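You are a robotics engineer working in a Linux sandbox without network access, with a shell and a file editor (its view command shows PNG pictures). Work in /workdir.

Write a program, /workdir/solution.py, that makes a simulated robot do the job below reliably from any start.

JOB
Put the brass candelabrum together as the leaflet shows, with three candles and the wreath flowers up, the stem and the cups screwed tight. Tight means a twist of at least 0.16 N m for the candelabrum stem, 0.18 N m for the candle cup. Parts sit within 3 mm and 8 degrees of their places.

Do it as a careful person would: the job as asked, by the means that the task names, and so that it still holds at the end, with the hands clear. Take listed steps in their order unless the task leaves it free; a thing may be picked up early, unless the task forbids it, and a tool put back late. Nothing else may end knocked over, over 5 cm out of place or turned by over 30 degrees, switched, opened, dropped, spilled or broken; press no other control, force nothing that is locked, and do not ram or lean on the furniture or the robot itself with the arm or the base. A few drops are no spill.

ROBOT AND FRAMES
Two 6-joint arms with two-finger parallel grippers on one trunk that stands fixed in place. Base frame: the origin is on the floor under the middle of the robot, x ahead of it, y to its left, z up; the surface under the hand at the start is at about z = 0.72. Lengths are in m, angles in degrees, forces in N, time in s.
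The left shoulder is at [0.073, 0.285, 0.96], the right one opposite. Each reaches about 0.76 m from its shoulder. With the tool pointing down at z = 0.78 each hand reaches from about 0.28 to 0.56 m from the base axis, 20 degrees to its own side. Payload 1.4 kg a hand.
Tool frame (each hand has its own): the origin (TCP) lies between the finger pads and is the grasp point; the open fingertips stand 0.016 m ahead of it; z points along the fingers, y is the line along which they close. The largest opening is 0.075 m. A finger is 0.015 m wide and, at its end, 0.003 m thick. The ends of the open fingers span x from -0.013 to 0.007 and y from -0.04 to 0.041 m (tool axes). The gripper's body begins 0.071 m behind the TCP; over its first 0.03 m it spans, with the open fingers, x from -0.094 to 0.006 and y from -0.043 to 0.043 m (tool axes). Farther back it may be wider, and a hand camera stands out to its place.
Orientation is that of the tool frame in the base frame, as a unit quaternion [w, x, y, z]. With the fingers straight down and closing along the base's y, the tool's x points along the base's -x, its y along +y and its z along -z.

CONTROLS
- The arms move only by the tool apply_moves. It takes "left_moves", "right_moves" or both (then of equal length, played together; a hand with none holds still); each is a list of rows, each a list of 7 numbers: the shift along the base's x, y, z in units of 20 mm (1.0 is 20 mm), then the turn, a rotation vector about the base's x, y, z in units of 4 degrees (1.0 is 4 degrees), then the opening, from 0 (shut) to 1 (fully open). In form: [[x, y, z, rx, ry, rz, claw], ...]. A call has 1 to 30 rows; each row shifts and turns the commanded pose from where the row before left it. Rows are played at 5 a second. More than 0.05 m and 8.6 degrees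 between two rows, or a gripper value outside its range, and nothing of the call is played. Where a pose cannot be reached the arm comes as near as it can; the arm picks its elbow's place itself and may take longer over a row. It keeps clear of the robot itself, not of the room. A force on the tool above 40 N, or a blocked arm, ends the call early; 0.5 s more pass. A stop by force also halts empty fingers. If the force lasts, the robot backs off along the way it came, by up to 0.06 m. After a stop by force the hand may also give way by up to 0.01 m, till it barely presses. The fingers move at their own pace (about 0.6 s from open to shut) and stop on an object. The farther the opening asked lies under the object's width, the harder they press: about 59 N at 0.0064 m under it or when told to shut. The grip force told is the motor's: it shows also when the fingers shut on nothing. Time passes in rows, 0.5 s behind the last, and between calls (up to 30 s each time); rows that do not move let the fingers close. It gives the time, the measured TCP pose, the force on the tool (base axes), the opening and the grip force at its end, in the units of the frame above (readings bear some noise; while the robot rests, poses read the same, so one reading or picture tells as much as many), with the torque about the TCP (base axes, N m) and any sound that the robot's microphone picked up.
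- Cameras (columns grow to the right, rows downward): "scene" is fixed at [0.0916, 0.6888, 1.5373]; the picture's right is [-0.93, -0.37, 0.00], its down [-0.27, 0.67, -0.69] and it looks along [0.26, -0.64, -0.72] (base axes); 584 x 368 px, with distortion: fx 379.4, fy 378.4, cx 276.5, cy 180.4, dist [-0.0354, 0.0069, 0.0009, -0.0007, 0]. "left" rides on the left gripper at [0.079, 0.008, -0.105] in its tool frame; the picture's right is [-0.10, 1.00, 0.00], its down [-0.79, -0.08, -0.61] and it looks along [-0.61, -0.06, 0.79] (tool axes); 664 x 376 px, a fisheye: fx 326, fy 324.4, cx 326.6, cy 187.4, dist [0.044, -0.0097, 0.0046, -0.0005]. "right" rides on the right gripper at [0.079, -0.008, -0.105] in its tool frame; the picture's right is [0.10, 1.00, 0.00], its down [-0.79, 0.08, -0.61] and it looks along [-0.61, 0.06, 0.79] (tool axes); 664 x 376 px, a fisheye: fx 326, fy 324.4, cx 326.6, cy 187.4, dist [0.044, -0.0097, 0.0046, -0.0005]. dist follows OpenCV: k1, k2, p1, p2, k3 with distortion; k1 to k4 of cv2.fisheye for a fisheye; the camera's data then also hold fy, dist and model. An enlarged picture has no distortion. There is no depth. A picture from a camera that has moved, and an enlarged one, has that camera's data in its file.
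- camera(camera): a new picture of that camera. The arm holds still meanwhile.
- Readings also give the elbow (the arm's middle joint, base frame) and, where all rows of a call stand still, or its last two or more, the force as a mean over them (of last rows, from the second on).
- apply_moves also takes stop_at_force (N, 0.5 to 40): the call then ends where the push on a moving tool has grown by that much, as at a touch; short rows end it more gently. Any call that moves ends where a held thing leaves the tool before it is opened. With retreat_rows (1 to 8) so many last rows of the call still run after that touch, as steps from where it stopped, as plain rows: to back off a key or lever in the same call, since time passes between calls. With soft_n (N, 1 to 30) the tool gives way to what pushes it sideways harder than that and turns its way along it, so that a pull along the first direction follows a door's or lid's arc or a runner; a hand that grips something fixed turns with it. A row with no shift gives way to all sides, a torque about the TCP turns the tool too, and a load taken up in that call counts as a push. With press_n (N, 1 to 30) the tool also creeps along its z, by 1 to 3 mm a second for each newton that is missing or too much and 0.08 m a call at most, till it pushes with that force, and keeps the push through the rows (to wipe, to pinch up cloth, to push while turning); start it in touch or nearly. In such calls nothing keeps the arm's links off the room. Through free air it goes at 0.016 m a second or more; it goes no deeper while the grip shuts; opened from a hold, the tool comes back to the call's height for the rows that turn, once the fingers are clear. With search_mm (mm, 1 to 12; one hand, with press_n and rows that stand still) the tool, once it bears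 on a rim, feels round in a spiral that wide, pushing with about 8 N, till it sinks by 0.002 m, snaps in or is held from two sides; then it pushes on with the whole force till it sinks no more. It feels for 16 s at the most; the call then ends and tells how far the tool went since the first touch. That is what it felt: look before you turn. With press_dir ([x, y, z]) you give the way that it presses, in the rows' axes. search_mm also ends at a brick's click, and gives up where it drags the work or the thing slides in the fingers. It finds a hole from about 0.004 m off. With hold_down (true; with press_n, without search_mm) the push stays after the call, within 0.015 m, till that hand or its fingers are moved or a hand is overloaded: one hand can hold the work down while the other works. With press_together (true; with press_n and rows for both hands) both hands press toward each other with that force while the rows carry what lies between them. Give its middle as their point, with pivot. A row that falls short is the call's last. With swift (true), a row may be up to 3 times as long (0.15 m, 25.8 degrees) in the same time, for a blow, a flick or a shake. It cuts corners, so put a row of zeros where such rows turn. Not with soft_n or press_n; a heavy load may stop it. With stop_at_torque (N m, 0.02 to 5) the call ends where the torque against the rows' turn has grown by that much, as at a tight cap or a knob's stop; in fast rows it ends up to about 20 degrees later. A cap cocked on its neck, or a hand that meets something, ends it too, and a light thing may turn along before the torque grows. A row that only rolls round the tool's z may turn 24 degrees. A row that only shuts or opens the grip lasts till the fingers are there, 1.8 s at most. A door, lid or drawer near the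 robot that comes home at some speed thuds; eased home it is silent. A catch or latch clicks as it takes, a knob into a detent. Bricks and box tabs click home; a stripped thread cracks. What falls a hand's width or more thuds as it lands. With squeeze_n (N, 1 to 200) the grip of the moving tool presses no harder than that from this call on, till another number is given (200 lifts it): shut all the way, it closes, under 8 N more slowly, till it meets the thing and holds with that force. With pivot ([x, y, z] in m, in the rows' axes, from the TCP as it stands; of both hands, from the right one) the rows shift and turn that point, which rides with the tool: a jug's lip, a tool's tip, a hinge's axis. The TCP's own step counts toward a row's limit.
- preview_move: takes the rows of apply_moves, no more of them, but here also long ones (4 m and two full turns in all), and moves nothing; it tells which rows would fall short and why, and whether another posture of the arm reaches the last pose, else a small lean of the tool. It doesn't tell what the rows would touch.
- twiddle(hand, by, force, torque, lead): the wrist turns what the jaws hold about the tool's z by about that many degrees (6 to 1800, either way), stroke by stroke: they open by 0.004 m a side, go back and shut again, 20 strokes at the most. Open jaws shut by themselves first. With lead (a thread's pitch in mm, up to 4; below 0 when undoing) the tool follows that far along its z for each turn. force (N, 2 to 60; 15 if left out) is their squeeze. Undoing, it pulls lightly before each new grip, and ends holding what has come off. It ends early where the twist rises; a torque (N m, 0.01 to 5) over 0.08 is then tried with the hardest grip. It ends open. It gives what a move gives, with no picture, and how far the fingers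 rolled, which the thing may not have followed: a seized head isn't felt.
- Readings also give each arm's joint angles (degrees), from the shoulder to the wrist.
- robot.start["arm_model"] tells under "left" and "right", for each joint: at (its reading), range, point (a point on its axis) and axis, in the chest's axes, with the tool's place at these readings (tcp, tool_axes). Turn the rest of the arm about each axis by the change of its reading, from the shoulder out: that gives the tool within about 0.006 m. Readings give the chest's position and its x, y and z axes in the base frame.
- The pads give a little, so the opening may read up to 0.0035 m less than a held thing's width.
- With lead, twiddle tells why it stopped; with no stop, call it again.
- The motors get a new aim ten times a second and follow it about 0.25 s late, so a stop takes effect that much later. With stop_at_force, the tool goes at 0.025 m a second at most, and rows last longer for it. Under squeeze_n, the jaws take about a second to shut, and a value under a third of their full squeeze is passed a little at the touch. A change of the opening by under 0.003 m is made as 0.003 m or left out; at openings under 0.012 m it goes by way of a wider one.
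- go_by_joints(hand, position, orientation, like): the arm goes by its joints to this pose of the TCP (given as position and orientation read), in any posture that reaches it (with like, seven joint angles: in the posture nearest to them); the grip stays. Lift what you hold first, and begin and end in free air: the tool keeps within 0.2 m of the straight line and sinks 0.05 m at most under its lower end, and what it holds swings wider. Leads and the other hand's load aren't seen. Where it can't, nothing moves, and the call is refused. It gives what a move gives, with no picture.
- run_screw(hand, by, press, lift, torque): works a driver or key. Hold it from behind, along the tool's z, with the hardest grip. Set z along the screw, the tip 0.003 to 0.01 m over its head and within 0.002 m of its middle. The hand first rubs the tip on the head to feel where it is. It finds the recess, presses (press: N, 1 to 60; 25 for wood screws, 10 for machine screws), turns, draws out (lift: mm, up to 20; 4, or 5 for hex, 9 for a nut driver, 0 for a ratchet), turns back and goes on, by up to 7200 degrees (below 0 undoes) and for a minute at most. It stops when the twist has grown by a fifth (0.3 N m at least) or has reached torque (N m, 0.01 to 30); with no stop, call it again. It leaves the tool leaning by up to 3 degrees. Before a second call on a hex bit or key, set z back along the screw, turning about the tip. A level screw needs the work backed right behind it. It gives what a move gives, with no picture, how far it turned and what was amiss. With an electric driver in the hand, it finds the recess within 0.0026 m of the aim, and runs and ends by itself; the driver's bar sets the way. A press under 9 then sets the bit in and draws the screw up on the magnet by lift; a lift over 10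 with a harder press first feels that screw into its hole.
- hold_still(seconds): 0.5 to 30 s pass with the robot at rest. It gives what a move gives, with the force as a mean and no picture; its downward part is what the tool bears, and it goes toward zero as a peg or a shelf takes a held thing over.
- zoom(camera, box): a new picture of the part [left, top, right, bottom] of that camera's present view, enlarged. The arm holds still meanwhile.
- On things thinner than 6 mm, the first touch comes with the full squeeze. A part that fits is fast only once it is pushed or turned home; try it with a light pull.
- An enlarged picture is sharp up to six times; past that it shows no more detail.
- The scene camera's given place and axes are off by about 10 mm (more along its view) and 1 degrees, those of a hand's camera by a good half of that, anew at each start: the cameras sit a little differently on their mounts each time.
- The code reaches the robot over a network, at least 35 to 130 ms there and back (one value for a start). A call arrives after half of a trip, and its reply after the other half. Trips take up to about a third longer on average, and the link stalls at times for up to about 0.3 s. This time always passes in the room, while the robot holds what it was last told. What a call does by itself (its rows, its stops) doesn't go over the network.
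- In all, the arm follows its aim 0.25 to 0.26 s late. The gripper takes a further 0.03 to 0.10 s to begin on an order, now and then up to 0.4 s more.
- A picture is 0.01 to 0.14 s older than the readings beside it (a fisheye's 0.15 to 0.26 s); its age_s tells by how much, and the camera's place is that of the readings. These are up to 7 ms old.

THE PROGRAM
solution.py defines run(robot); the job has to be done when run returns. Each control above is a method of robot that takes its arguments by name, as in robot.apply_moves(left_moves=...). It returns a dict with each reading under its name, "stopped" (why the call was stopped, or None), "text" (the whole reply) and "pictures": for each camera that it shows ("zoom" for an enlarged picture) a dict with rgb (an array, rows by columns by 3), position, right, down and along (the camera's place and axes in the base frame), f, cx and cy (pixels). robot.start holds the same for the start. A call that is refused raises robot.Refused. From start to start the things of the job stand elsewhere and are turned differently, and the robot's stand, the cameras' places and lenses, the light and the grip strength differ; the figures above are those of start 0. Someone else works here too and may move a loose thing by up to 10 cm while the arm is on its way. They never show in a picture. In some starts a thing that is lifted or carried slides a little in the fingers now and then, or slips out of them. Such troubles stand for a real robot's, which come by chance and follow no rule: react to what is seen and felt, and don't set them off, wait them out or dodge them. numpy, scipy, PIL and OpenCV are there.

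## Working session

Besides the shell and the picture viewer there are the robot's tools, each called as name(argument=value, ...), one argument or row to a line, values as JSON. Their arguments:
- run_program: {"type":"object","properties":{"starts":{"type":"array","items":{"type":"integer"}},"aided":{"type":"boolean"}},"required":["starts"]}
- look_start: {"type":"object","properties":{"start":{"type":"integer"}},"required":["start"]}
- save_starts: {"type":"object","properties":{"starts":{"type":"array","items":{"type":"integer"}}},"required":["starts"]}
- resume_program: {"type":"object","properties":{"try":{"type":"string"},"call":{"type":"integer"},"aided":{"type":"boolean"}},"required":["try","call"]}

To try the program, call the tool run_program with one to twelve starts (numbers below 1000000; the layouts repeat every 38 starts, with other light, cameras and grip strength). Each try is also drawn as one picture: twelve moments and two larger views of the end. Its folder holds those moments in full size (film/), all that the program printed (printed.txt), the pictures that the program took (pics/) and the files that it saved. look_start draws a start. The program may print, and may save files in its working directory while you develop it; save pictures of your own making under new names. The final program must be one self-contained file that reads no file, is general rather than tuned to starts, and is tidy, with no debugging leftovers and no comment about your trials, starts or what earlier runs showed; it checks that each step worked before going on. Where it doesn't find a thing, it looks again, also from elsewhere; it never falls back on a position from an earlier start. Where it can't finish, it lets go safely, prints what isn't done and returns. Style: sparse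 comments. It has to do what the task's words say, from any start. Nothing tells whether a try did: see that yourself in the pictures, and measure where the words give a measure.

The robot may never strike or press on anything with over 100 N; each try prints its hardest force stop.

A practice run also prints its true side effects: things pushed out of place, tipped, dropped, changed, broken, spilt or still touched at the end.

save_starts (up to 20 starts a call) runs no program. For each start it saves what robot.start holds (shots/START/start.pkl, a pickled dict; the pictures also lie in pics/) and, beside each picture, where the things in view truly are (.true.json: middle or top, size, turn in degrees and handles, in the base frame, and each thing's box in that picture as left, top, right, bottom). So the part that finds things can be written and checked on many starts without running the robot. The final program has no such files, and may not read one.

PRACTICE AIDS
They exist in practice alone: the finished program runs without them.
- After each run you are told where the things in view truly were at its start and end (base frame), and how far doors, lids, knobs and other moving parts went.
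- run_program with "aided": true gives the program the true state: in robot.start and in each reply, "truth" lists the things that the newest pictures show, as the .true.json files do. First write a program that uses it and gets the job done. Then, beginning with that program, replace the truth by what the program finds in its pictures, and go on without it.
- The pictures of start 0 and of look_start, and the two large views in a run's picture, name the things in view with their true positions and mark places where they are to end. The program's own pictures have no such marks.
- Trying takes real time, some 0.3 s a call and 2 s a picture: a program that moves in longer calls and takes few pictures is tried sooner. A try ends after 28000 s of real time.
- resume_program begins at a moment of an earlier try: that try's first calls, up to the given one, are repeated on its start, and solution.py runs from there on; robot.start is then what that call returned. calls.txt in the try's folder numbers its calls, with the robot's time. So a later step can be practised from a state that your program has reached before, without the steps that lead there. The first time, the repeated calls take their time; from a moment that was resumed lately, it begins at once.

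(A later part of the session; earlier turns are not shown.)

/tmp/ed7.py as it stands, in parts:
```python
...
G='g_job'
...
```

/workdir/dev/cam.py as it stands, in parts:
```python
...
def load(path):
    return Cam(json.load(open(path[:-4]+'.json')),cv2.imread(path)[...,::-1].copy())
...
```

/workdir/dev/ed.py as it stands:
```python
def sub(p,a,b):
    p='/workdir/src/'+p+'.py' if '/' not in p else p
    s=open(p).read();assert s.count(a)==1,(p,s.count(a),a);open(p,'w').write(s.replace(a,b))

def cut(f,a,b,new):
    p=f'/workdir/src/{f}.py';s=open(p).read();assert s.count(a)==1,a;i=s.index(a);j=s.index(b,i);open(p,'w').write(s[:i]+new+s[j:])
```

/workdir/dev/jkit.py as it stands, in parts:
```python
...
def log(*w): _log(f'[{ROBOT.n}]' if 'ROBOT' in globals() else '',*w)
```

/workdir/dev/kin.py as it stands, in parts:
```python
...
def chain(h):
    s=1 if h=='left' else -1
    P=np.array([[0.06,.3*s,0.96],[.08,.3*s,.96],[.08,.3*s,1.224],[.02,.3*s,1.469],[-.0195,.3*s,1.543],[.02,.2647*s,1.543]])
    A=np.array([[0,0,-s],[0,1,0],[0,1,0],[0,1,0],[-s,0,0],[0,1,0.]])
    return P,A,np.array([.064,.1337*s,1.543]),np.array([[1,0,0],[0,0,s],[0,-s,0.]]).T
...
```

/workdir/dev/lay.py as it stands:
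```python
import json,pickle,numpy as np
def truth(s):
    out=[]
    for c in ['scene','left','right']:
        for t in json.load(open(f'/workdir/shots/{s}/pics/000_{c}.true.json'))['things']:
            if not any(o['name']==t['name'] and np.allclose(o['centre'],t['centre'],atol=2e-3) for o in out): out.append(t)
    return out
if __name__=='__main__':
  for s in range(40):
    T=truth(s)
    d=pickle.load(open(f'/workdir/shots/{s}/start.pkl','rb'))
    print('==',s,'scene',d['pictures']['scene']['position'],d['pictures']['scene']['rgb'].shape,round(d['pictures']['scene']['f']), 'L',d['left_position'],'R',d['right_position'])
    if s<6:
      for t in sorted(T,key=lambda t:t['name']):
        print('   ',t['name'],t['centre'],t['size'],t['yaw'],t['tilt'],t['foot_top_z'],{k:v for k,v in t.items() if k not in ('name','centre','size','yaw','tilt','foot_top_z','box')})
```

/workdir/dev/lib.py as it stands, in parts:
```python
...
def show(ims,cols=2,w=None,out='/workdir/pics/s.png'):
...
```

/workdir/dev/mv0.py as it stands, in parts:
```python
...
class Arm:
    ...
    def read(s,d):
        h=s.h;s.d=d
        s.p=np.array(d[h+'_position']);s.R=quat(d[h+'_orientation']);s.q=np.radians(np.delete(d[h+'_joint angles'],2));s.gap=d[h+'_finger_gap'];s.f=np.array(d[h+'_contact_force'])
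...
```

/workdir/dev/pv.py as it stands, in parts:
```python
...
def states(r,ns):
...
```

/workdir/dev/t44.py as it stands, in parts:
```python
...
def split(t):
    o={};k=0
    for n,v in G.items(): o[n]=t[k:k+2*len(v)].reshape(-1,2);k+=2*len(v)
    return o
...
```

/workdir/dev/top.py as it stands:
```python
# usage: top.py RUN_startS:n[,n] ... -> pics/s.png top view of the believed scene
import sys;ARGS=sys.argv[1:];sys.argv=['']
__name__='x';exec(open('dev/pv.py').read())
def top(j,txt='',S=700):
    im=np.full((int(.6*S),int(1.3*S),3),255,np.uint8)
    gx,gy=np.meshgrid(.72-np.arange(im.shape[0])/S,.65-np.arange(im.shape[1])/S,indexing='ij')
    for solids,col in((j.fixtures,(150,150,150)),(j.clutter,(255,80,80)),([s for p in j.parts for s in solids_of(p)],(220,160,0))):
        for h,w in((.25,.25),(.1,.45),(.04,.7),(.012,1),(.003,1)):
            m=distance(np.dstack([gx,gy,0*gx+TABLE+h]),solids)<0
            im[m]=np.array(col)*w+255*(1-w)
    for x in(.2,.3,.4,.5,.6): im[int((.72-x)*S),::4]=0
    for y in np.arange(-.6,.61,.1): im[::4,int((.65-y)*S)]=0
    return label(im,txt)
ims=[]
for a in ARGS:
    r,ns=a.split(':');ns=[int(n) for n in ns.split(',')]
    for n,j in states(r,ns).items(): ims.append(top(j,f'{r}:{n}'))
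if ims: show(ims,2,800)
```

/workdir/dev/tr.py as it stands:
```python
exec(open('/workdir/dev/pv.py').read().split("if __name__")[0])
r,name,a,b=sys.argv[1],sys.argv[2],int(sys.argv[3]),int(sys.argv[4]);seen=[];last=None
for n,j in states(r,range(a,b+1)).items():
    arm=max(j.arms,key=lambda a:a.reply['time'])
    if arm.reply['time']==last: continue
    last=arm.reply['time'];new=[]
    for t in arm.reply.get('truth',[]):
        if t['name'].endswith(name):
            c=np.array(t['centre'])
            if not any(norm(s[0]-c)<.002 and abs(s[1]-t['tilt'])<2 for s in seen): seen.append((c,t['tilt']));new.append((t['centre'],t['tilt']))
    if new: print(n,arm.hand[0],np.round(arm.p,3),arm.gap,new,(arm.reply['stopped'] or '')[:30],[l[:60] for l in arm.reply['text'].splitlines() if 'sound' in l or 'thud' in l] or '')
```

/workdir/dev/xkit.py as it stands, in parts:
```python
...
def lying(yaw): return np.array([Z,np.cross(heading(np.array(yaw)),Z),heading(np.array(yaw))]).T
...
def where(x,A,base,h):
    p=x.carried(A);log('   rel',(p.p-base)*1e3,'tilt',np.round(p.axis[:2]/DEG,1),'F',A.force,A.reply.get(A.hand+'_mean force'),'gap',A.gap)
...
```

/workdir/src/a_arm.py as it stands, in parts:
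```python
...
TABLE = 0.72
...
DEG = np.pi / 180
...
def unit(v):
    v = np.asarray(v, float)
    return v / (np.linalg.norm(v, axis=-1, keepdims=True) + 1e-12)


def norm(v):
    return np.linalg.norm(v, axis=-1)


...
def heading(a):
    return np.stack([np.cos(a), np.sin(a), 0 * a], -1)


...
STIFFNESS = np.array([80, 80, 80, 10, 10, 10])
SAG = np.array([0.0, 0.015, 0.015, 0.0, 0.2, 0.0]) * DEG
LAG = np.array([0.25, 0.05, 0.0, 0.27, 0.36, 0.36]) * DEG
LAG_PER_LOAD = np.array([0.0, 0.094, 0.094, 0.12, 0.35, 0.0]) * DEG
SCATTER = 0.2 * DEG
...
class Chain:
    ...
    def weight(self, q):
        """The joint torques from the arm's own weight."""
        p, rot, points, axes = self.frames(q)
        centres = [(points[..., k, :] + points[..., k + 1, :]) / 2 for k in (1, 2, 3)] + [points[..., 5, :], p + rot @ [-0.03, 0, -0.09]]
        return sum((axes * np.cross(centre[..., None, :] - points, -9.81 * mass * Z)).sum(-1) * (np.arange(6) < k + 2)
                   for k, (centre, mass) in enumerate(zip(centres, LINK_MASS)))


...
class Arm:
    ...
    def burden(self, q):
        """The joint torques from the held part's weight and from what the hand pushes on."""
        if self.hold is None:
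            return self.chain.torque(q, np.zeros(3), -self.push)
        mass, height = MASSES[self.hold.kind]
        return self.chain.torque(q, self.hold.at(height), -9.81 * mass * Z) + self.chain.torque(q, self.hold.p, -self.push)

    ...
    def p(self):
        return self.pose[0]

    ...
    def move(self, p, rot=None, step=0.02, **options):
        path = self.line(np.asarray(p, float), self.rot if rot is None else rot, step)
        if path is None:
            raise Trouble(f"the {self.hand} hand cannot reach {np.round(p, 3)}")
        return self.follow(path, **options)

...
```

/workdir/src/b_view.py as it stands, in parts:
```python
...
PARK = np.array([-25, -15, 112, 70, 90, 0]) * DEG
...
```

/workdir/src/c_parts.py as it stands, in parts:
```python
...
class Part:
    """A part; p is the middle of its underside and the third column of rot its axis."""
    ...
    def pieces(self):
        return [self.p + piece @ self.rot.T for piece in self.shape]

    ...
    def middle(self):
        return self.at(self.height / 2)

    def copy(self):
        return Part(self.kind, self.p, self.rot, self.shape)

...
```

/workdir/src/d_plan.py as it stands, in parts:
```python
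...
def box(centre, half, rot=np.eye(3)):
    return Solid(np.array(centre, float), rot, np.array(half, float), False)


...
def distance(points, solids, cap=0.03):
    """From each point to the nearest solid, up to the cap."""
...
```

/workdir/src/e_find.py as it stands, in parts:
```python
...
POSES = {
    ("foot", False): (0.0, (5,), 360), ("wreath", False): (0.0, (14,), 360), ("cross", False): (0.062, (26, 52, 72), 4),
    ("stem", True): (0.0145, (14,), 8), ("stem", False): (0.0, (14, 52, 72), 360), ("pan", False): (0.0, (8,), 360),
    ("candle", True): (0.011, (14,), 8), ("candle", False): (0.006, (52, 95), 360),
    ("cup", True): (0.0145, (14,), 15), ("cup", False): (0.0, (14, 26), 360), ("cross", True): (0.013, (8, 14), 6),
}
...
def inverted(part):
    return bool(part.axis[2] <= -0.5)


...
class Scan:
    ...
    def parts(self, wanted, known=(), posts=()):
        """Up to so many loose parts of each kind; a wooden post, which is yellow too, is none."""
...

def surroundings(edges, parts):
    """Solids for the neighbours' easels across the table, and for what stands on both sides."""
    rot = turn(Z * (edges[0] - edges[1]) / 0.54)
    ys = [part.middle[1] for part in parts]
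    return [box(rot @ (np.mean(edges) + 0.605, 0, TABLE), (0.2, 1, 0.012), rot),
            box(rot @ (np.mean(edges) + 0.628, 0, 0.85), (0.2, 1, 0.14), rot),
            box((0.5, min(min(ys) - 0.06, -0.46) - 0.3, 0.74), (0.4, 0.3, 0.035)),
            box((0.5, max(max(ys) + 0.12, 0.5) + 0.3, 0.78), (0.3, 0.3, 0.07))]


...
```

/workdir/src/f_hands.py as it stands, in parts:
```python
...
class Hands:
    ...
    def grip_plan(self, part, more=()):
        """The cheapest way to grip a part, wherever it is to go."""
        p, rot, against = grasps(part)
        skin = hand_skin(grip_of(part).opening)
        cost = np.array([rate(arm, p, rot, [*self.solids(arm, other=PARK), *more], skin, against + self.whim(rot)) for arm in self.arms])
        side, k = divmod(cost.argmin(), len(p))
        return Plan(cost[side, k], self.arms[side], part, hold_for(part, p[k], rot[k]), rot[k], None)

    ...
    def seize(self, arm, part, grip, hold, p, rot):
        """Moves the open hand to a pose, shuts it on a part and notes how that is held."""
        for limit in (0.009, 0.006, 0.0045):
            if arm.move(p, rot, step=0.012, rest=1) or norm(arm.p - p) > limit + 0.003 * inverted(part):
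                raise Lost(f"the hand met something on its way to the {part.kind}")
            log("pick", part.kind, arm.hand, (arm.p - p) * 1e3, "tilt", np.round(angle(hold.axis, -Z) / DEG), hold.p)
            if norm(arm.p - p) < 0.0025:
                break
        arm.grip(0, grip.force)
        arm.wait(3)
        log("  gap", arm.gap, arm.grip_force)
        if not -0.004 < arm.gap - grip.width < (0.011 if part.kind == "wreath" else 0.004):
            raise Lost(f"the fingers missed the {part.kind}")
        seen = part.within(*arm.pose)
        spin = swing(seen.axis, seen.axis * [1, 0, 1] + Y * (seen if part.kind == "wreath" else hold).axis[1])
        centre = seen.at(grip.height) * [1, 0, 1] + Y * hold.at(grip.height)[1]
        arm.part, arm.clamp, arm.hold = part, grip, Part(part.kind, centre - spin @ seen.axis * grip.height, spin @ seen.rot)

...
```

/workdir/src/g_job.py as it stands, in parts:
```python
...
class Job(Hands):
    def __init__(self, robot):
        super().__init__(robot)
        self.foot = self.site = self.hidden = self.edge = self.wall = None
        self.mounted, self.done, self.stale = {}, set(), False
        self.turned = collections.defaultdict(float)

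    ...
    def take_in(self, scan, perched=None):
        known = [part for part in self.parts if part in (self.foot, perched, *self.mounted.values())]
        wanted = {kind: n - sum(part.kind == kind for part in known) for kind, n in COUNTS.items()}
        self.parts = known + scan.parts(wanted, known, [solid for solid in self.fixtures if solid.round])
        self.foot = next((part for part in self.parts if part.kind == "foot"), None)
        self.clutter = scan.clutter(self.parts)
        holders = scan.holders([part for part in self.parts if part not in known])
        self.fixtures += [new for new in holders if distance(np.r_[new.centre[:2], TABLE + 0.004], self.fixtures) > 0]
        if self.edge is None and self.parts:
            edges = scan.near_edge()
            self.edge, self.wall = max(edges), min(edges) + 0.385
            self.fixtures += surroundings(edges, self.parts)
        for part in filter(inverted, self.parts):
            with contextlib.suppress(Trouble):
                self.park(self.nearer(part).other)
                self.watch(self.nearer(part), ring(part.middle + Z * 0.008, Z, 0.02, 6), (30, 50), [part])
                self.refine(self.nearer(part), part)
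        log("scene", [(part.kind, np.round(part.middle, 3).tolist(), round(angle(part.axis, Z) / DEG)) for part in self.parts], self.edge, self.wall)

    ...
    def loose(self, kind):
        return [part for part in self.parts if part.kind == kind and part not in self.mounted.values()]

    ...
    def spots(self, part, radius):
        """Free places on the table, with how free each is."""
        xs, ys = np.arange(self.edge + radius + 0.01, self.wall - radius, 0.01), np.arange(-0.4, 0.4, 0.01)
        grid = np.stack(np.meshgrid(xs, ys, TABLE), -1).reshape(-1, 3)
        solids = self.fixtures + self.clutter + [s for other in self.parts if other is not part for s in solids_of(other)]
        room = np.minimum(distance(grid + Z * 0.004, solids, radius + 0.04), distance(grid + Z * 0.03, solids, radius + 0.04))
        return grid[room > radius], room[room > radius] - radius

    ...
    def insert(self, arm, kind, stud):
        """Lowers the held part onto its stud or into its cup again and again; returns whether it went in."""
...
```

```bash
cd /workdir; cat > /tmp/a.py <<'E'
import glob,re,numpy as np
for d in sorted(glob.glob('runs/06[0-4]_start*')):
    try: L=open(d+'/log.txt').read().splitlines()
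    except: continue
    R={'left':[],'right':[]};last=-9
    for l in L:
        m=re.match(r'\[(\d+)\] pick (\w+) (\w+) \[(.*?)\]',l)
        if m:
            n=int(m[1]);v=np.array(m[4].split(),float)
            if n!=last+1: R[m[3]].append(v)
            last=n
    print(d[5:],*[f"{h} n={len(v)} mean={np.round(np.mean(v,0),1)} rms={np.sqrt(np.mean(np.square(v))*3):.1f} max={np.linalg.norm(v,axis=1).max():.1f} |" for h,v in R.items() if v])
E
python3 /tmp/a.py; cat dev/jkit.py | head -80; cat dev/full.py
```

```text
060_start0 left n=4 mean=[-0.6  0.5 -0.3] rms=2.2 max=3.0 | right n=11 mean=[-1.1 -0.1 -0.6] rms=3.3 max=7.8 |
060_start1 left n=7 mean=[-0.7  0.2  0.7] rms=2.1 max=3.5 | right n=10 mean=[-0.8 -0.8  0.2] rms=3.4 max=8.3 |
060_start28 left n=4 mean=[0.2 0.3 1. ] rms=2.0 max=3.4 | right n=10 mean=[-0.9 -0.3 -0.1] rms=1.9 max=3.5 |
060_start5 left n=8 mean=[-1.2  0.9 -0.5] rms=2.5 max=4.6 | right n=9 mean=[-0.3  0.1 -0.8] rms=1.8 max=3.5 |
060_start6 left n=8 mean=[-1.6  0.9  0.2] rms=3.4 max=6.0 | right n=8 mean=[ 0.1 -0.3 -0. ] rms=2.1 max=3.2 |
060_start7 left n=7 mean=[-1.4 -0.   0.4] rms=2.5 max=3.9 | right n=8 mean=[-0.5 -0.1 -0.9] rms=2.6 max=5.9 |
061_start12 left n=9 mean=[-0.3 -0.2  0.3] rms=1.9 max=3.1 | right n=7 mean=[ 0.2 -0.3  0.5] rms=1.5 max=2.5 |
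061_start13 left n=1 mean=[-0.7  1.1 -0.4] rms=1.3 max=1.3 |
061_start14 left n=9 mean=[ 0.  -0.5  0.6] rms=1.9 max=2.7 | right n=10 mean=[-0.8 -0.5  0.6] rms=2.1 max=4.5 |
061_start15 left n=5 mean=[0.3 0.2 0.2] rms=2.5 max=3.6 | right n=10 mean=[-0.8  0.3 -0.5] rms=2.0 max=2.8 |
061_start16 left n=13 mean=[-1.3  0.1 -0.2] rms=2.5 max=4.6 | right n=6 mean=[-0.7 -0.5  1.1] rms=2.8 max=4.3 |
061_start9 left n=6 mean=[-0.8  0.   0.4] rms=2.4 max=4.0 | right n=9 mean=[-0.5 -0.1  0.1] rms=1.6 max=3.1 |
062_start13 left n=9 mean=[-1.7  0.5 -0.9] rms=2.7 max=4.7 | right n=1 mean=[ 0.2 -1.6 -1.1] rms=1.9 max=1.9 |
062_start17 left n=4 mean=[0.2 0.6 0.9] rms=2.0 max=2.5 | right n=6 mean=[-0.5 -0.5 -0.9] rms=2.1 max=3.0 |
062_start18 left n=6 mean=[-1.3 -0.2 -0.6] rms=2.1 max=3.5 | right n=3 mean=[-1.4 -1.4  0.2] rms=3.0 max=3.7 |
062_start19 left n=1 mean=[ 1.2  1.  -0.2] rms=1.6 max=1.6 | right n=8 mean=[-1.1 -1.   0.4] rms=2.1 max=4.2 |
062_start20 left n=4 mean=[-1.2  0.8  0.2] rms=2.8 max=4.6 | right n=5 mean=[0.7 0.8 0.5] rms=2.8 max=4.9 |
062_start21 left n=9 mean=[-1.8 -0.1 -0.1] rms=2.9 max=6.3 | right n=2 mean=[-1.1  0.2 -0.7] rms=1.9 max=2.5 |
063_start10 left n=9 mean=[-0.8 -0.4  0.2] rms=2.1 max=4.4 | right n=10 mean=[-1.   0.7  0. ] rms=2.5 max=5.7 |
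063_start11 left n=14 mean=[-1.2  0.1 -0.4] rms=2.4 max=5.0 | right n=8 mean=[-0.5 -0.1  0.1] rms=1.9 max=3.5 |
063_start2 left n=7 mean=[-0.4  0.   0.9] rms=2.6 max=4.0 | right n=6 mean=[-0.5 -0.5  0.3] rms=1.7 max=2.9 |
063_start3 left n=6 mean=[-0.6 -0.7  0.1] rms=3.5 max=6.8 | right n=14 mean=[-0.6  0.2 -0.3] rms=2.1 max=3.2 |
063_start4 left n=8 mean=[-0.7  0.9  0.3] rms=2.0 max=3.1 | right n=6 mean=[-0.2 -0.1  1.2] rms=3.7 max=7.7 |
063_start8 left n=10 mean=[-0.7  0.4 -0.1] rms=2.3 max=4.2 | right n=13 mean=[-0.4 -0.1  0.1] rms=2.3 max=3.7 |
064_start51 left n=10 mean=[-1.  -0.2  0.7] rms=2.2 max=3.3 | right n=8 mean=[-0.5  0.3 -1. ] rms=2.9 max=5.3 |
064_start55 left n=9 mean=[-0.8  0.9 -0.3] rms=2.3 max=5.0 | right n=8 mean=[-1.5 -0.6 -0. ] rms=3.5 max=8.8 |
064_start56 left n=7 mean=[-1.   0.2 -0.1] rms=2.2 max=3.1 | right n=10 mean=[-1.  -0.1 -0.4] rms=2.5 max=3.6 |
064_start57 left n=4 mean=[0.3 0.8 0.1] rms=1.5 max=1.9 | right n=13 mean=[-0.1 -0.3 -0.2] rms=1.1 max=1.6 |
064_start58 left n=9 mean=[-0.6  0.1 -0.1] rms=1.8 max=3.2 | right n=9 mean=[-1.3 -0.4 -0.4] rms=2.2 max=4.2 |
064_start59 left n=11 mean=[-0.9  0.9 -0.5] rms=2.4 max=5.0 | right n=4 mean=[-2.2 -0.5 -0.6] rms=3.0 max=5.2 |
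import io,time,zlib
def unz(b): return zlib.decompress(b) if b[0]==0x78 else b
class Counted:
    """wraps the robot; snapshots the job before each call"""
    def __init__(s,robot,n=0):
        s.r,s.n,s.start,s.Refused,s.job=robot,n,robot.start,robot.Refused,None
        s.f=open('states.pkl','wb');s.t=open('truth.pkl','wb');s.wall=[];s.last=time.time()
    def snap(s):
        if s.job is None: return
        pickle.dump((s.n,zlib.compress(freeze(s.job),1)),s.f);s.f.flush()
    def note(s,k,r):
        if 'truth' in r and k in('camera','zoom'): pickle.dump((s.n,[{a:t[a] for a in('name','centre','yaw','tilt')} for t in r['truth'] if t['foot_top_z'][0]>.6 and t['centre'][0]<.75 and abs(t['centre'][1])<.62]),s.t);s.t.flush()
    def __getattr__(s,k):
        def f(**a):
            t0=time.time();s.snap();t=time.time();r=getattr(s.r,k)(**a);s.n+=1;s.wall.append((k,len(a.get('left_moves') or a.get('right_moves') or []),time.time()-t,t0-s.last,r.get('time')));s.last=time.time();s.note(k,r);return r
        return f
def freeze(job):
    class P(pickle.Pickler):
        def persistent_id(s,o):
            if isinstance(o,Counted) or type(o).__name__=='Robot': return ('robot',)
            if isinstance(o,View): return ('none',)
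            if o is job.hidden and o is not None:
                if not os.path.exists('hidden.pkl'): pickle.dump(o,open('hidden.pkl','wb'))
                return ('hidden',)
            if isinstance(o,type) and o.__name__ in globals() and globals()[o.__name__] is o: return ('class',o.__name__)
            if isinstance(o,np.ndarray) and o.ndim==3 and o.dtype==np.uint8: return ('rgb',o.shape)
            if isinstance(o,list):
                for k,v in SHAPES.items():
                    if o is v: return ('shape',k)
    b=io.BytesIO();P(b).dump(job.__dict__);return b.getvalue()
def thaw(run,n,robot,cls=None):
    import glob
    class U(pickle.Unpickler):
        def persistent_load(s,k): return {'robot':lambda:robot,'none':lambda:None,'hidden':lambda:pickle.load(open(f'/workdir/runs/{run}'+'/hidden.pkl','rb')),'class':lambda:globals()[k[1]],'rgb':lambda:np.zeros(k[1],np.uint8),'shape':lambda:SHAPES[k[1]]}[k[0]]()
    with open(f'/workdir/runs/{run}'+'/states.pkl','rb') as f:
        while True:
            try: m,b=pickle.load(f)
            except EOFError: assert n is None;break
            if m==n: break
    job=(cls or Job).__new__(cls or Job);job.__dict__.update(U(io.BytesIO(unz(b))).load())
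    if robot is not None: robot.job=job
    if not hasattr(job,'site'):
        job.site=Part('foot',job.foot.p)
        if job.cross: job.cross.rot=job.foot.rot
        job.stand(job.site.p,job.site.rot)
    return job
def tell(job,names):
    seen={}
    for c in('left','right'):
        for t in job.arms[0].robot.camera(camera=c).get('truth',[]):
            if any(n in t['name'] for n in names) and norm(np.array(t['centre'][:2])-job.foot.p[:2])<.12: seen[t['name'],tuple(t['centre'])]=t
    for t in seen.values(): log('   TRUE',t['name'],t['centre'],'yaw',t['yaw'],'tilt',t['tilt'],t['foot_top_z'])
def run(robot):
    import traceback
    global ROBOT
    ROBOT=Counted(robot,globals().get('CALL',0))
    try: main(ROBOT)
    except Exception: log(''.join(traceback.format_exc().splitlines(True)[-9:]))
    ROBOT.snap();W=ROBOT.wall;pickle.dump(W,open('wall.pkl','wb'));log('wall',{k:(sum(w[0]==k for w in W),round(sum(w[2] for w in W if w[0]==k))) for k in{w[0] for w in W}},'rows',sum(w[1] for w in W),'compute',round(sum(w[3] for w in W)))
_log=log
def log(*w): _log(f'[{ROBOT.n}]' if 'ROBOT' in globals() else '',*w)
_advance=Job.advance
def advance(self):
    import traceback
    try: return _advance(self)
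    except Trouble: raise
    except Exception: log(''.join(traceback.format_exc().splitlines(True)[-7:]));raise
Job.advance=advance
def main(robot):
    if globals().get('FROM'): job=thaw(FROM,CALL,robot);job.stale=globals().get('STALE',False)
    else: job=Job(robot);robot.job=job
    try: job.work()
    except Trouble as t: log('STOPPED',t)
    job.finish()
    log('LEFT',[s for s in STEPS if s not in job.done]);print('LEFT',[s for s in STEPS if s not in job.done])
```

```bash
cd /workdir; cat > dev/t60.py <<'E'
# recover per-move joint misses from the snapshots -> /tmp/miss.pkl
import sys;ARGS=sys.argv[1:];sys.argv=['']
__name__='x';exec(open('dev/pv.py').read())
out={}
for d in sorted(sum([glob.glob(f'runs/{a}') for a in ARGS],[])):
    r=d[5:];N=len(open(d+'/calls.txt').readlines());rows=[];prev=None
    for a in range(60,N,200):
        for n,j in states(r,range(a,a+200)).items():
            cur=[(arm.aim.copy(),arm.motor.copy(),arm.doubt.copy()) for arm in j.arms]
            if prev:
                for h,(arm,(aim0,m0,d0)) in enumerate(zip(j.arms,prev)):
                    if np.array_equal(aim0,arm.aim) or np.array_equal(arm.aim,arm.motor): continue
                    upd=~np.isclose(arm.doubt,d0+(0.07*DEG)**2,rtol=1e-6,atol=0)&(arm.doubt<SCATTER**2)
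                    if not upd.any(): continue
                    g=np.where(upd,arm.doubt/SCATTER**2,0)
                    b=arm.burden(arm.q);tq=arm.chain.weight(arm.q)+b
                    give,lag=b/STIFFNESS+SAG*(tq-b),LAG+LAG_PER_LOAD*np.abs(tq)
                    way=np.sign(arm.aim-arm.motor+give)
                    miss=(way*lag-give-(arm.aim-arm.motor))/(1-g)
                    rows.append(dict(n=n,h=h,miss=miss/DEG,way=way,tq=tq,g=g,dq=(arm.motor-m0)/DEG,q=arm.q/DEG,held=arm.part and arm.part.kind))
            prev=cur
    out[r]=rows;print(r,len(rows))
pickle.dump(out,open('/tmp/miss.pkl','wb'))
E
timeout 500 python3 dev/t60.py '064_start*' '060_start*'; cat > /tmp/a.py <<'E'
import pickle,numpy as np
np.set_printoptions(precision=2,suppress=True,linewidth=200)
D=pickle.load(open('/tmp/miss.pkl','rb'))
for r,rows in D.items():
    s=r
    for h in (0,1):
        R=[x for x in rows if x['h']==h];M=np.array([x['miss'] for x in R]);W=np.array([x['way'] for x in R]);G=np.array([x['g'] for x in R])
        rev=(W[1:]*W[:-1]<0)&(G[1:]>0)&(np.abs(M[1:])<3)
        s+=f" | {np.array([np.mean((M[1:]*W[1:])[rev[:,k],k]) for k in range(6)])} sd {np.array([np.std(M[(G[:,k]>0)&(np.abs(M[:,k])<3),k]) for k in range(6)])}"
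    print(s)
E
python3 /tmp/a.py
```

```text
060_start0 279
060_start1 349
060_start28 192
060_start5 270
060_start6 286
060_start7 309
064_start51 239
064_start55 460
064_start56 260
064_start57 261
064_start58 239
064_start59 356
060_start0 | [-0.08  0.18  0.01 -0.29 -0.06 -0.16] sd [0.21 0.4  0.54 0.59 0.31 0.36] | [ 0.04  0.17  0.   -0.07  0.07 -0.07] sd [0.22 0.41 0.53 0.43 0.26 0.32]
060_start1 | [-0.01  0.16 -0.1  -0.18 -0.01 -0.01] sd [0.2  0.36 0.48 0.5  0.26 0.3 ] | [ 0.01  0.13  0.1  -0.03  0.03 -0.04] sd [0.25 0.4  0.45 0.54 0.32 0.36]
060_start28 | [ 0.12  0.15 -0.03 -0.21  0.05 -0.11] sd [0.27 0.35 0.56 0.54 0.3  0.36] | [-0.04  0.25  0.08  0.08  0.01 -0.13] sd [0.19 0.47 0.5  0.51 0.24 0.32]
060_start5 | [ 0.02  0.18 -0.02 -0.07  0.09  0.02] sd [0.15 0.33 0.39 0.48 0.37 0.35] | [-0.01  0.19 -0.02 -0.05 -0.05 -0.  ] sd [0.21 0.29 0.38 0.37 0.26 0.26]
060_start6 | [ 0.04  0.25  0.05 -0.2   0.07  0.01] sd [0.21 0.39 0.54 0.57 0.23 0.3 ] | [ 0.03  0.15 -0.03 -0.13  0.06  0.05] sd [0.28 0.45 0.57 0.55 0.37 0.42]
060_start7 | [-0.04  0.07  0.01  0.01 -0.07  0.06] sd [0.14 0.26 0.41 0.47 0.27 0.27] | [ 0.02  0.16 -0.01 -0.14  0.03 -0.15] sd [0.14 0.28 0.46 0.45 0.27 0.31]
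064_start51 | [-0.04  0.2   0.1  -0.08  0.05  0.02] sd [0.18 0.37 0.57 0.52 0.23 0.28] | [-0.08  0.14 -0.12  0.09  0.02 -0.  ] sd [0.26 0.39 0.57 0.47 0.37 0.31]
064_start55 | [ 0.04  0.13  0.09 -0.07  0.02 -0.12] sd [0.19 0.33 0.5  0.36 0.26 0.29] | [ 0.06  0.16  0.04 -0.1  -0.01 -0.06] sd [0.17 0.32 0.49 0.45 0.22 0.26]
064_start56 | [-0.    0.23  0.08  0.02  0.04 -0.03] sd [0.27 0.45 0.57 0.46 0.27 0.38] | [-0.12  0.08  0.01 -0.03  0.06  0.09] sd [0.22 0.32 0.37 0.37 0.29 0.29]
064_start57 | [ 0.02  0.12 -0.12 -0.06 -0.18  0.04] sd [0.19 0.27 0.38 0.45 0.36 0.3 ] | [-0.05  0.12 -0.09 -0.17 -0.01 -0.07] sd [0.19 0.3  0.28 0.32 0.2  0.31]
064_start58 | [ 0.01  0.14 -0.08 -0.14  0.03  0.09] sd [0.12 0.27 0.32 0.4  0.24 0.27] | [-0.06  0.16  0.04  0.    0.09 -0.1 ] sd [0.17 0.31 0.42 0.44 0.35 0.27]
064_start59 | [-0.    0.29  0.   -0.14 -0.09 -0.1 ] sd [0.21 0.45 0.62 0.57 0.26 0.3 ] | [ 0.    0.13  0.    0.02  0.04 -0.07] sd [0.25 0.4  0.64 0.49 0.29 0.34]
```

```bash
cd /workdir; cat > /tmp/a.py <<'E'
import pickle,numpy as np
np.set_printoptions(precision=2,suppress=True,linewidth=200)
D=pickle.load(open('/tmp/miss.pkl','rb'))
A=[]
for r,rows in D.items():
    for h in (0,1):
        R=[x for x in rows if x['h']==h]
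        for a,b in zip(R,R[1:]): A.append((b['miss'],b['way'],a['way'],np.abs(b['tq']),b['g'],b['dq'],np.abs(a['tq']),b['q']))
M,W,W0,T,G,DQ,T0,Q=map(np.array,zip(*A))
for k in (1,2,3):
    print('joint',k+1)
    e=np.percentile(T[:,k],[0,15,35,55,75,88,96,100])
    for a,b in zip(e,e[1:]):
        s=(T[:,k]>=a)&(T[:,k]<b)&(G[:,k]>0)&(np.abs(M[:,k])<4);o=f' tq {a:.1f}-{b:.1f}'
        for w,w0 in((1,1),(1,-1),(-1,1),(-1,-1)):
            t=s&(W[:,k]==w)&(W0[:,k]==w0);o+=f' | {w0:+d}>{w:+d} n={t.sum():3d} {np.mean(M[t,k]) if t.any() else 0:5.2f}±{np.std(M[t,k]) if t.any() else 0:.2f}'
        print(o)
E
python3 /tmp/a.py
```

```text
joint 2
 tq 0.1-5.5 | +1>+1 n= 60 -0.07±0.40 | -1>+1 n= 90 -0.04±0.38 | +1>-1 n=104 -0.02±0.30 | -1>-1 n=254  0.05±0.31
 tq 5.5-8.4 | +1>+1 n=160  0.00±0.33 | -1>+1 n=160  0.10±0.38 | +1>-1 n=231 -0.08±0.37 | -1>-1 n= 98  0.02±0.25
 tq 8.4-9.6 | +1>+1 n=149  0.10±0.29 | -1>+1 n=171  0.17±0.29 | +1>-1 n=178 -0.15±0.27 | -1>-1 n=150 -0.08±0.29
 tq 9.6-10.7 | +1>+1 n=153  0.13±0.27 | -1>+1 n=243  0.20±0.32 | +1>-1 n=154 -0.23±0.27 | -1>-1 n= 78 -0.12±0.26
 tq 10.7-11.9 | +1>+1 n=108  0.08±0.26 | -1>+1 n= 96  0.27±0.39 | +1>-1 n= 95 -0.23±0.29 | -1>-1 n= 74 -0.15±0.28
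 tq 11.9-13.0 | +1>+1 n= 77  0.14±0.38 | -1>+1 n= 73  0.34±0.51 | +1>-1 n= 54 -0.22±0.39 | -1>-1 n= 37  0.02±0.39
 tq 13.0-17.6 | +1>+1 n= 43  0.17±0.44 | -1>+1 n= 36  0.37±0.47 | +1>-1 n= 40 -0.24±0.37 | -1>-1 n= 13 -0.13±0.35
joint 3
 tq 1.1-4.2 | +1>+1 n=113 -0.01±0.34 | -1>+1 n=137 -0.04±0.36 | +1>-1 n=135  0.05±0.43 | -1>-1 n= 63 -0.03±0.52
 tq 4.2-4.9 | +1>+1 n=159 -0.01±0.38 | -1>+1 n=176 -0.00±0.44 | +1>-1 n=206  0.01±0.47 | -1>-1 n= 87  0.05±0.57
 tq 4.9-5.1 | +1>+1 n=202  0.03±0.44 | -1>+1 n=171 -0.02±0.44 | +1>-1 n=174 -0.08±0.58 | -1>-1 n= 94 -0.10±0.66
 tq 5.1-5.4 | +1>+1 n= 89 -0.13±0.47 | -1>+1 n=187  0.05±0.45 | +1>-1 n=232  0.03±0.51 | -1>-1 n=173 -0.12±0.59
 tq 5.4-5.7 | +1>+1 n= 55 -0.05±0.39 | -1>+1 n=144  0.03±0.43 | +1>-1 n=132 -0.01±0.54 | -1>-1 n=112 -0.12±0.69
 tq 5.7-6.0 | +1>+1 n= 67 -0.09±0.48 | -1>+1 n=111 -0.01±0.39 | +1>-1 n= 55 -0.09±0.54 | -1>-1 n= 39 -0.19±0.73
 tq 6.0-8.0 | +1>+1 n= 43 -0.10±0.36 | -1>+1 n= 50 -0.03±0.45 | +1>-1 n= 26 -0.16±0.80 | -1>-1 n= 17 -0.09±0.71
joint 4
 tq 0.0-0.1 | +1>+1 n= 73  0.11±0.41 | -1>+1 n=199 -0.12±0.46 | +1>-1 n=133  0.07±0.43 | -1>-1 n=102  0.14±0.36
 tq 0.1-0.2 | +1>+1 n=121 -0.02±0.50 | -1>+1 n=163 -0.14±0.37 | +1>-1 n=149  0.05±0.42 | -1>-1 n=164  0.11±0.38
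 tq 0.2-0.4 | +1>+1 n=200  0.00±0.34 | -1>+1 n=224 -0.08±0.53 | +1>-1 n=160 -0.04±0.46 | -1>-1 n= 92  0.11±0.43
 tq 0.4-0.6 | +1>+1 n= 80 -0.08±0.40 | -1>+1 n=216 -0.13±0.52 | +1>-1 n=213  0.03±0.51 | -1>-1 n=174  0.09±0.61
 tq 0.6-0.9 | +1>+1 n= 29  0.09±0.46 | -1>+1 n= 98 -0.24±0.67 | +1>-1 n=175  0.07±0.51 | -1>-1 n=142  0.17±0.53
 tq 0.9-1.4 | +1>+1 n= 12 -0.08±0.47 | -1>+1 n= 55 -0.07±0.56 | +1>-1 n=111  0.20±0.59 | -1>-1 n= 86  0.07±0.54
 tq 1.4-2.0 | +1>+1 n=  5  0.08±0.38 | -1>+1 n= 24 -0.18±0.34 | +1>-1 n= 48 -0.05±0.72 | -1>-1 n= 57 -0.02±0.51
```

```bash
cd /workdir; python3 - <<'E'
import sys;sys.path.insert(0,'dev')
from ed import *
sub('a_arm','LAG = np.array([0.25, 0.05, 0.0, 0.27, 0.36, 0.36])','LAG = np.array([0.25, 0.15, 0.0, 0.32, 0.36, 0.36])')
sub('a_arm','[0.0, 0.094, 0.094, 0.12, 0.35, 0.0]','[0.0, 0.072, 0.094, 0.12, 0.35, 0.0]')
sub('f_hands','''        for limit in (0.009, 0.006, 0.0045):
            if arm.move(p, rot, step=0.012, rest=1) or norm(arm.p - p) > limit + 0.003 * inverted(part):''','''        way = unit(p - arm.p)
        for limit in (0.009, 0.006, 0.005, 0.005):
            if arm.move(p, rot, step=0.012, rest=1) or (p - arm.p) @ way > limit + 0.003 * inverted(part):''')
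sub('g_job','self.foot = self.site = self.hidden = self.edge = self.wall = None','self.foot = self.site = self.hidden = self.edge = self.wall = self.flanks = None')
sub('g_job','''            self.fixtures += surroundings(edges, self.parts)''','''            self.flanks = [end(part.middle[1] for part in self.parts) for end in (min, max)]
            self.fixtures += surroundings(edges, *self.flanks)''')
sub('g_job','''        xs, ys = np.arange(self.edge + radius + 0.01, self.wall - radius, 0.01), np.arange(-0.4, 0.4, 0.01)
''','''        xs = np.arange(self.edge + radius + 0.01, self.wall - radius, 0.01)
        ys = np.arange(self.flanks[0] + radius, min(self.flanks[1], 0.4), 0.01)
''')
sub('e_find','def surroundings(edges, parts):','def surroundings(edges, right, left):')
sub('e_find','''    ys = [part.middle[1] for part in parts]
''','')
sub('e_find','''            box((0.5, min(min(ys) - 0.06, -0.46) - 0.3, 0.74), (0.4, 0.3, 0.035)),
            box((0.5, max(max(ys) + 0.12, 0.5) + 0.3, 0.78), (0.3, 0.3, 0.07))]''','''            box((0.5, right - 0.37, 0.74), (0.4, 0.3, 0.035)),
            box((0.5, max(left + 0.12, 0.5) + 0.3, 0.78), (0.3, 0.3, 0.07))]''')
E
python3 - <<'E'
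import sys; sys.path.insert(0,'/workdir/dev')
from lay import *
K=('candle cup','drip pan','table candle','candelabrum foot','candelabrum stem','box wreath','cross arm')
for s in range(38):
    T=truth(s)
    P=[t for t in T if t['name'] in K]
    r=min(t['centre'][1] for t in P)
    O=[t for t in T if t['name'] not in K and t['centre'][1]<r-.03 and t['centre'][0]<.8 and t['foot_top_z'][0]>.73]
    O.sort(key=lambda t:-t['centre'][1])
    print(s,round(r,2),[(t['name'][:9],round(t['centre'][0],2),round(t['centre'][1]-r,2),t['foot_top_z'][1]) for t in O[:4]])
E
timeout 100 python3 dev/top.py 064_start55:796,994; timeout 100 python3 dev/tr.py 064_start55 "candle cup" 797 870 | cut -c1-220
```

```text
0 -0.37 []
1 -0.41 []
2 -0.45 []
3 -0.47 []
4 -0.36 []
5 -0.46 []
6 -0.29 []
7 -0.37 [('fork', 0.25, -0.18, 0.772), ('soup plat', 0.29, -0.38, 0.804), ('glass cha', 0.29, -0.38, 0.781)]
8 -0.41 []
9 -0.45 []
10 -0.34 [('fork', 0.25, -0.21, 0.772), ('soup plat', 0.29, -0.41, 0.804), ('glass cha', 0.29, -0.41, 0.781)]
11 -0.35 []
12 -0.43 []
13 -0.35 []
14 -0.25 []
15 -0.47 [('fork', 0.24, -0.18, 0.772)]
16 -0.32 []
17 -0.4 [('fork', 0.2, -0.25, 0.772), ('soup plat', 0.24, -0.44, 0.804)]
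18 -0.51 []
19 -0.49 []
20 -0.41 []
21 -0.24 []
22 -0.35 []
23 -0.39 []
24 -0.32 [('fork', 0.2, -0.18, 0.772), ('soup plat', 0.24, -0.38, 0.804), ('glass cha', 0.24, -0.38, 0.781)]
25 -0.45 []
26 -0.45 []
27 -0.31 []
28 -0.52 []
29 -0.34 [('fork', 0.2, -0.21, 0.772)]
30 -0.41 []
31 -0.35 []
32 -0.43 []
33 -0.47 []
34 -0.37 []
35 -0.39 []
36 -0.27 [('fork', 0.25, -0.18, 0.772)]
37 -0.38 []
797 r [ 0.375 -0.07   0.923] 0.0434 [([0.422, -0.342, 0.734], 90), ([0.432, -0.251, 0.735], 90), ([0.371, -0.069, 0.858], 0)]  
803 r [ 0.425 -0.336  0.739] 0.028 [([0.425, -0.342, 0.734], 90)]  
805 r [ 0.425 -0.336  0.779] 0.028 [([0.425, -0.342, 0.774], 89)]  
806 r [ 0.384 -0.266  0.865] 0.0 [([0.41, -0.24, 0.735], 90), ([0.422, -0.131, 0.734], 90)] stopped in row 7 (right hand): 
```

View /workdir/pics/s.png

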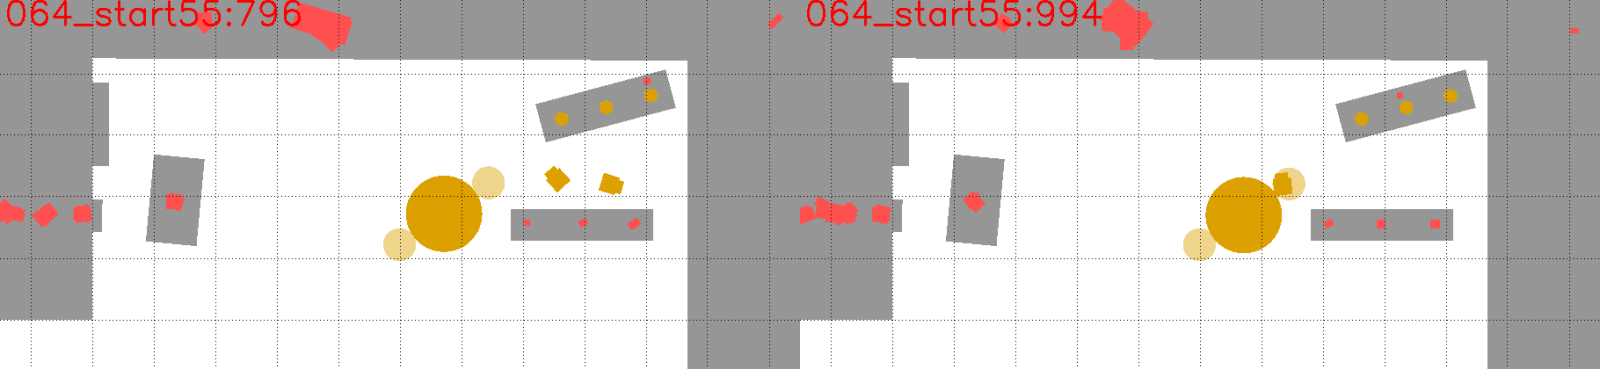

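```bash
cd /workdir; cat > dev/t61.py <<'E'
# where can a stray part be gripped?  usage: kind RUN:n ...
import sys;ARGS_=sys.argv[1:];sys.argv=['']
exec(open('dev/top.py').read())
import time
log=lambda *a:None
kind=ARGS_[0];ims=[]
for a in ARGS_[1:]:
    r,n=a.split(':');j=states(r,[int(n)])[int(n)];rng=np.random.default_rng(0)
    j.flanks=getattr(j,'flanks',None) or [min(p.p[1] for p in states(r,[75])[75].parts),.4]
    for arm in j.arms: arm.motor=PARK.copy();arm.part=arm.hold=None
    j.parts=[p for p in j.parts if p not in j.loose(kind)]
    flat=kind!='pan';h=POSES[kind,flat][0];im=top(j,a,900);res={0:[],1:[]};t=time.time()
    solids=j.solids(j.arms[0])
    for k in range(70):
        yaw=k*np.pi/9+np.pi/2 if k<18 else rng.uniform(0,7)
        part=Part(kind,np.zeros(3),lying(yaw) if flat else np.eye(3))
        c=j.foot.p+heading(np.array(k*np.pi/9))*{'cup':.075,'pan':.088,'candle':.072}[kind] if k<18 else rng.uniform([j.edge+.015,j.flanks[0],0],[j.wall,.15,0])
        part.p=np.r_[c[:2]-part.middle[:2],TABLE+h]
        if k>=18 and distance(np.vstack([np.linspace(*np.split(q,2),5).reshape(-1,3) for q in part.pieces()]),solids).min()<0: continue
        j.parts.append(part);cost=j.grip_plan(part).cost;ok=int(cost<np.inf)
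        if not ok and hasattr(j,'push_plan') and j.push_plan(part): ok=2
        j.parts.pop();res[k>=18].append(ok)
        for q in part.pieces(): cv2.fillConvexPoly(im,cv2.convexHull(np.int32(np.c_[.65-q[:,1],.72-q[:,0]]*900)),[(255,0,255),(0,170,0),(0,0,255)][ok])
    print(a,{k:np.bincount(v,minlength=3) for k,v in res.items()},round(time.time()-t));ims.append(im[:,350:])
show(ims,2,700)
E
grep -h "done ('cup', 1)" runs/064_start{51,56,57,58}/log.txt; timeout 550 python3 dev/t61.py cup 064_start55:934 064_start51:562 064_start56:630 064_start58:557
```

```text
[562] == done ('cup', 1)
[630] == done ('cup', 1)
[631] == done ('cup', 1)
[557] == done ('cup', 1)
064_start55:934 {0: array([18,  0,  0]), 1: array([ 1, 38,  0])} 3
064_start51:562 {0: array([18,  0,  0]), 1: array([ 2, 34,  0])} 2
064_start56:630 {0: array([18,  0,  0]), 1: array([ 2, 41,  0])} 3
064_start58:557 {0: array([18,  0,  0]), 1: array([ 6, 38,  0])} 3
```

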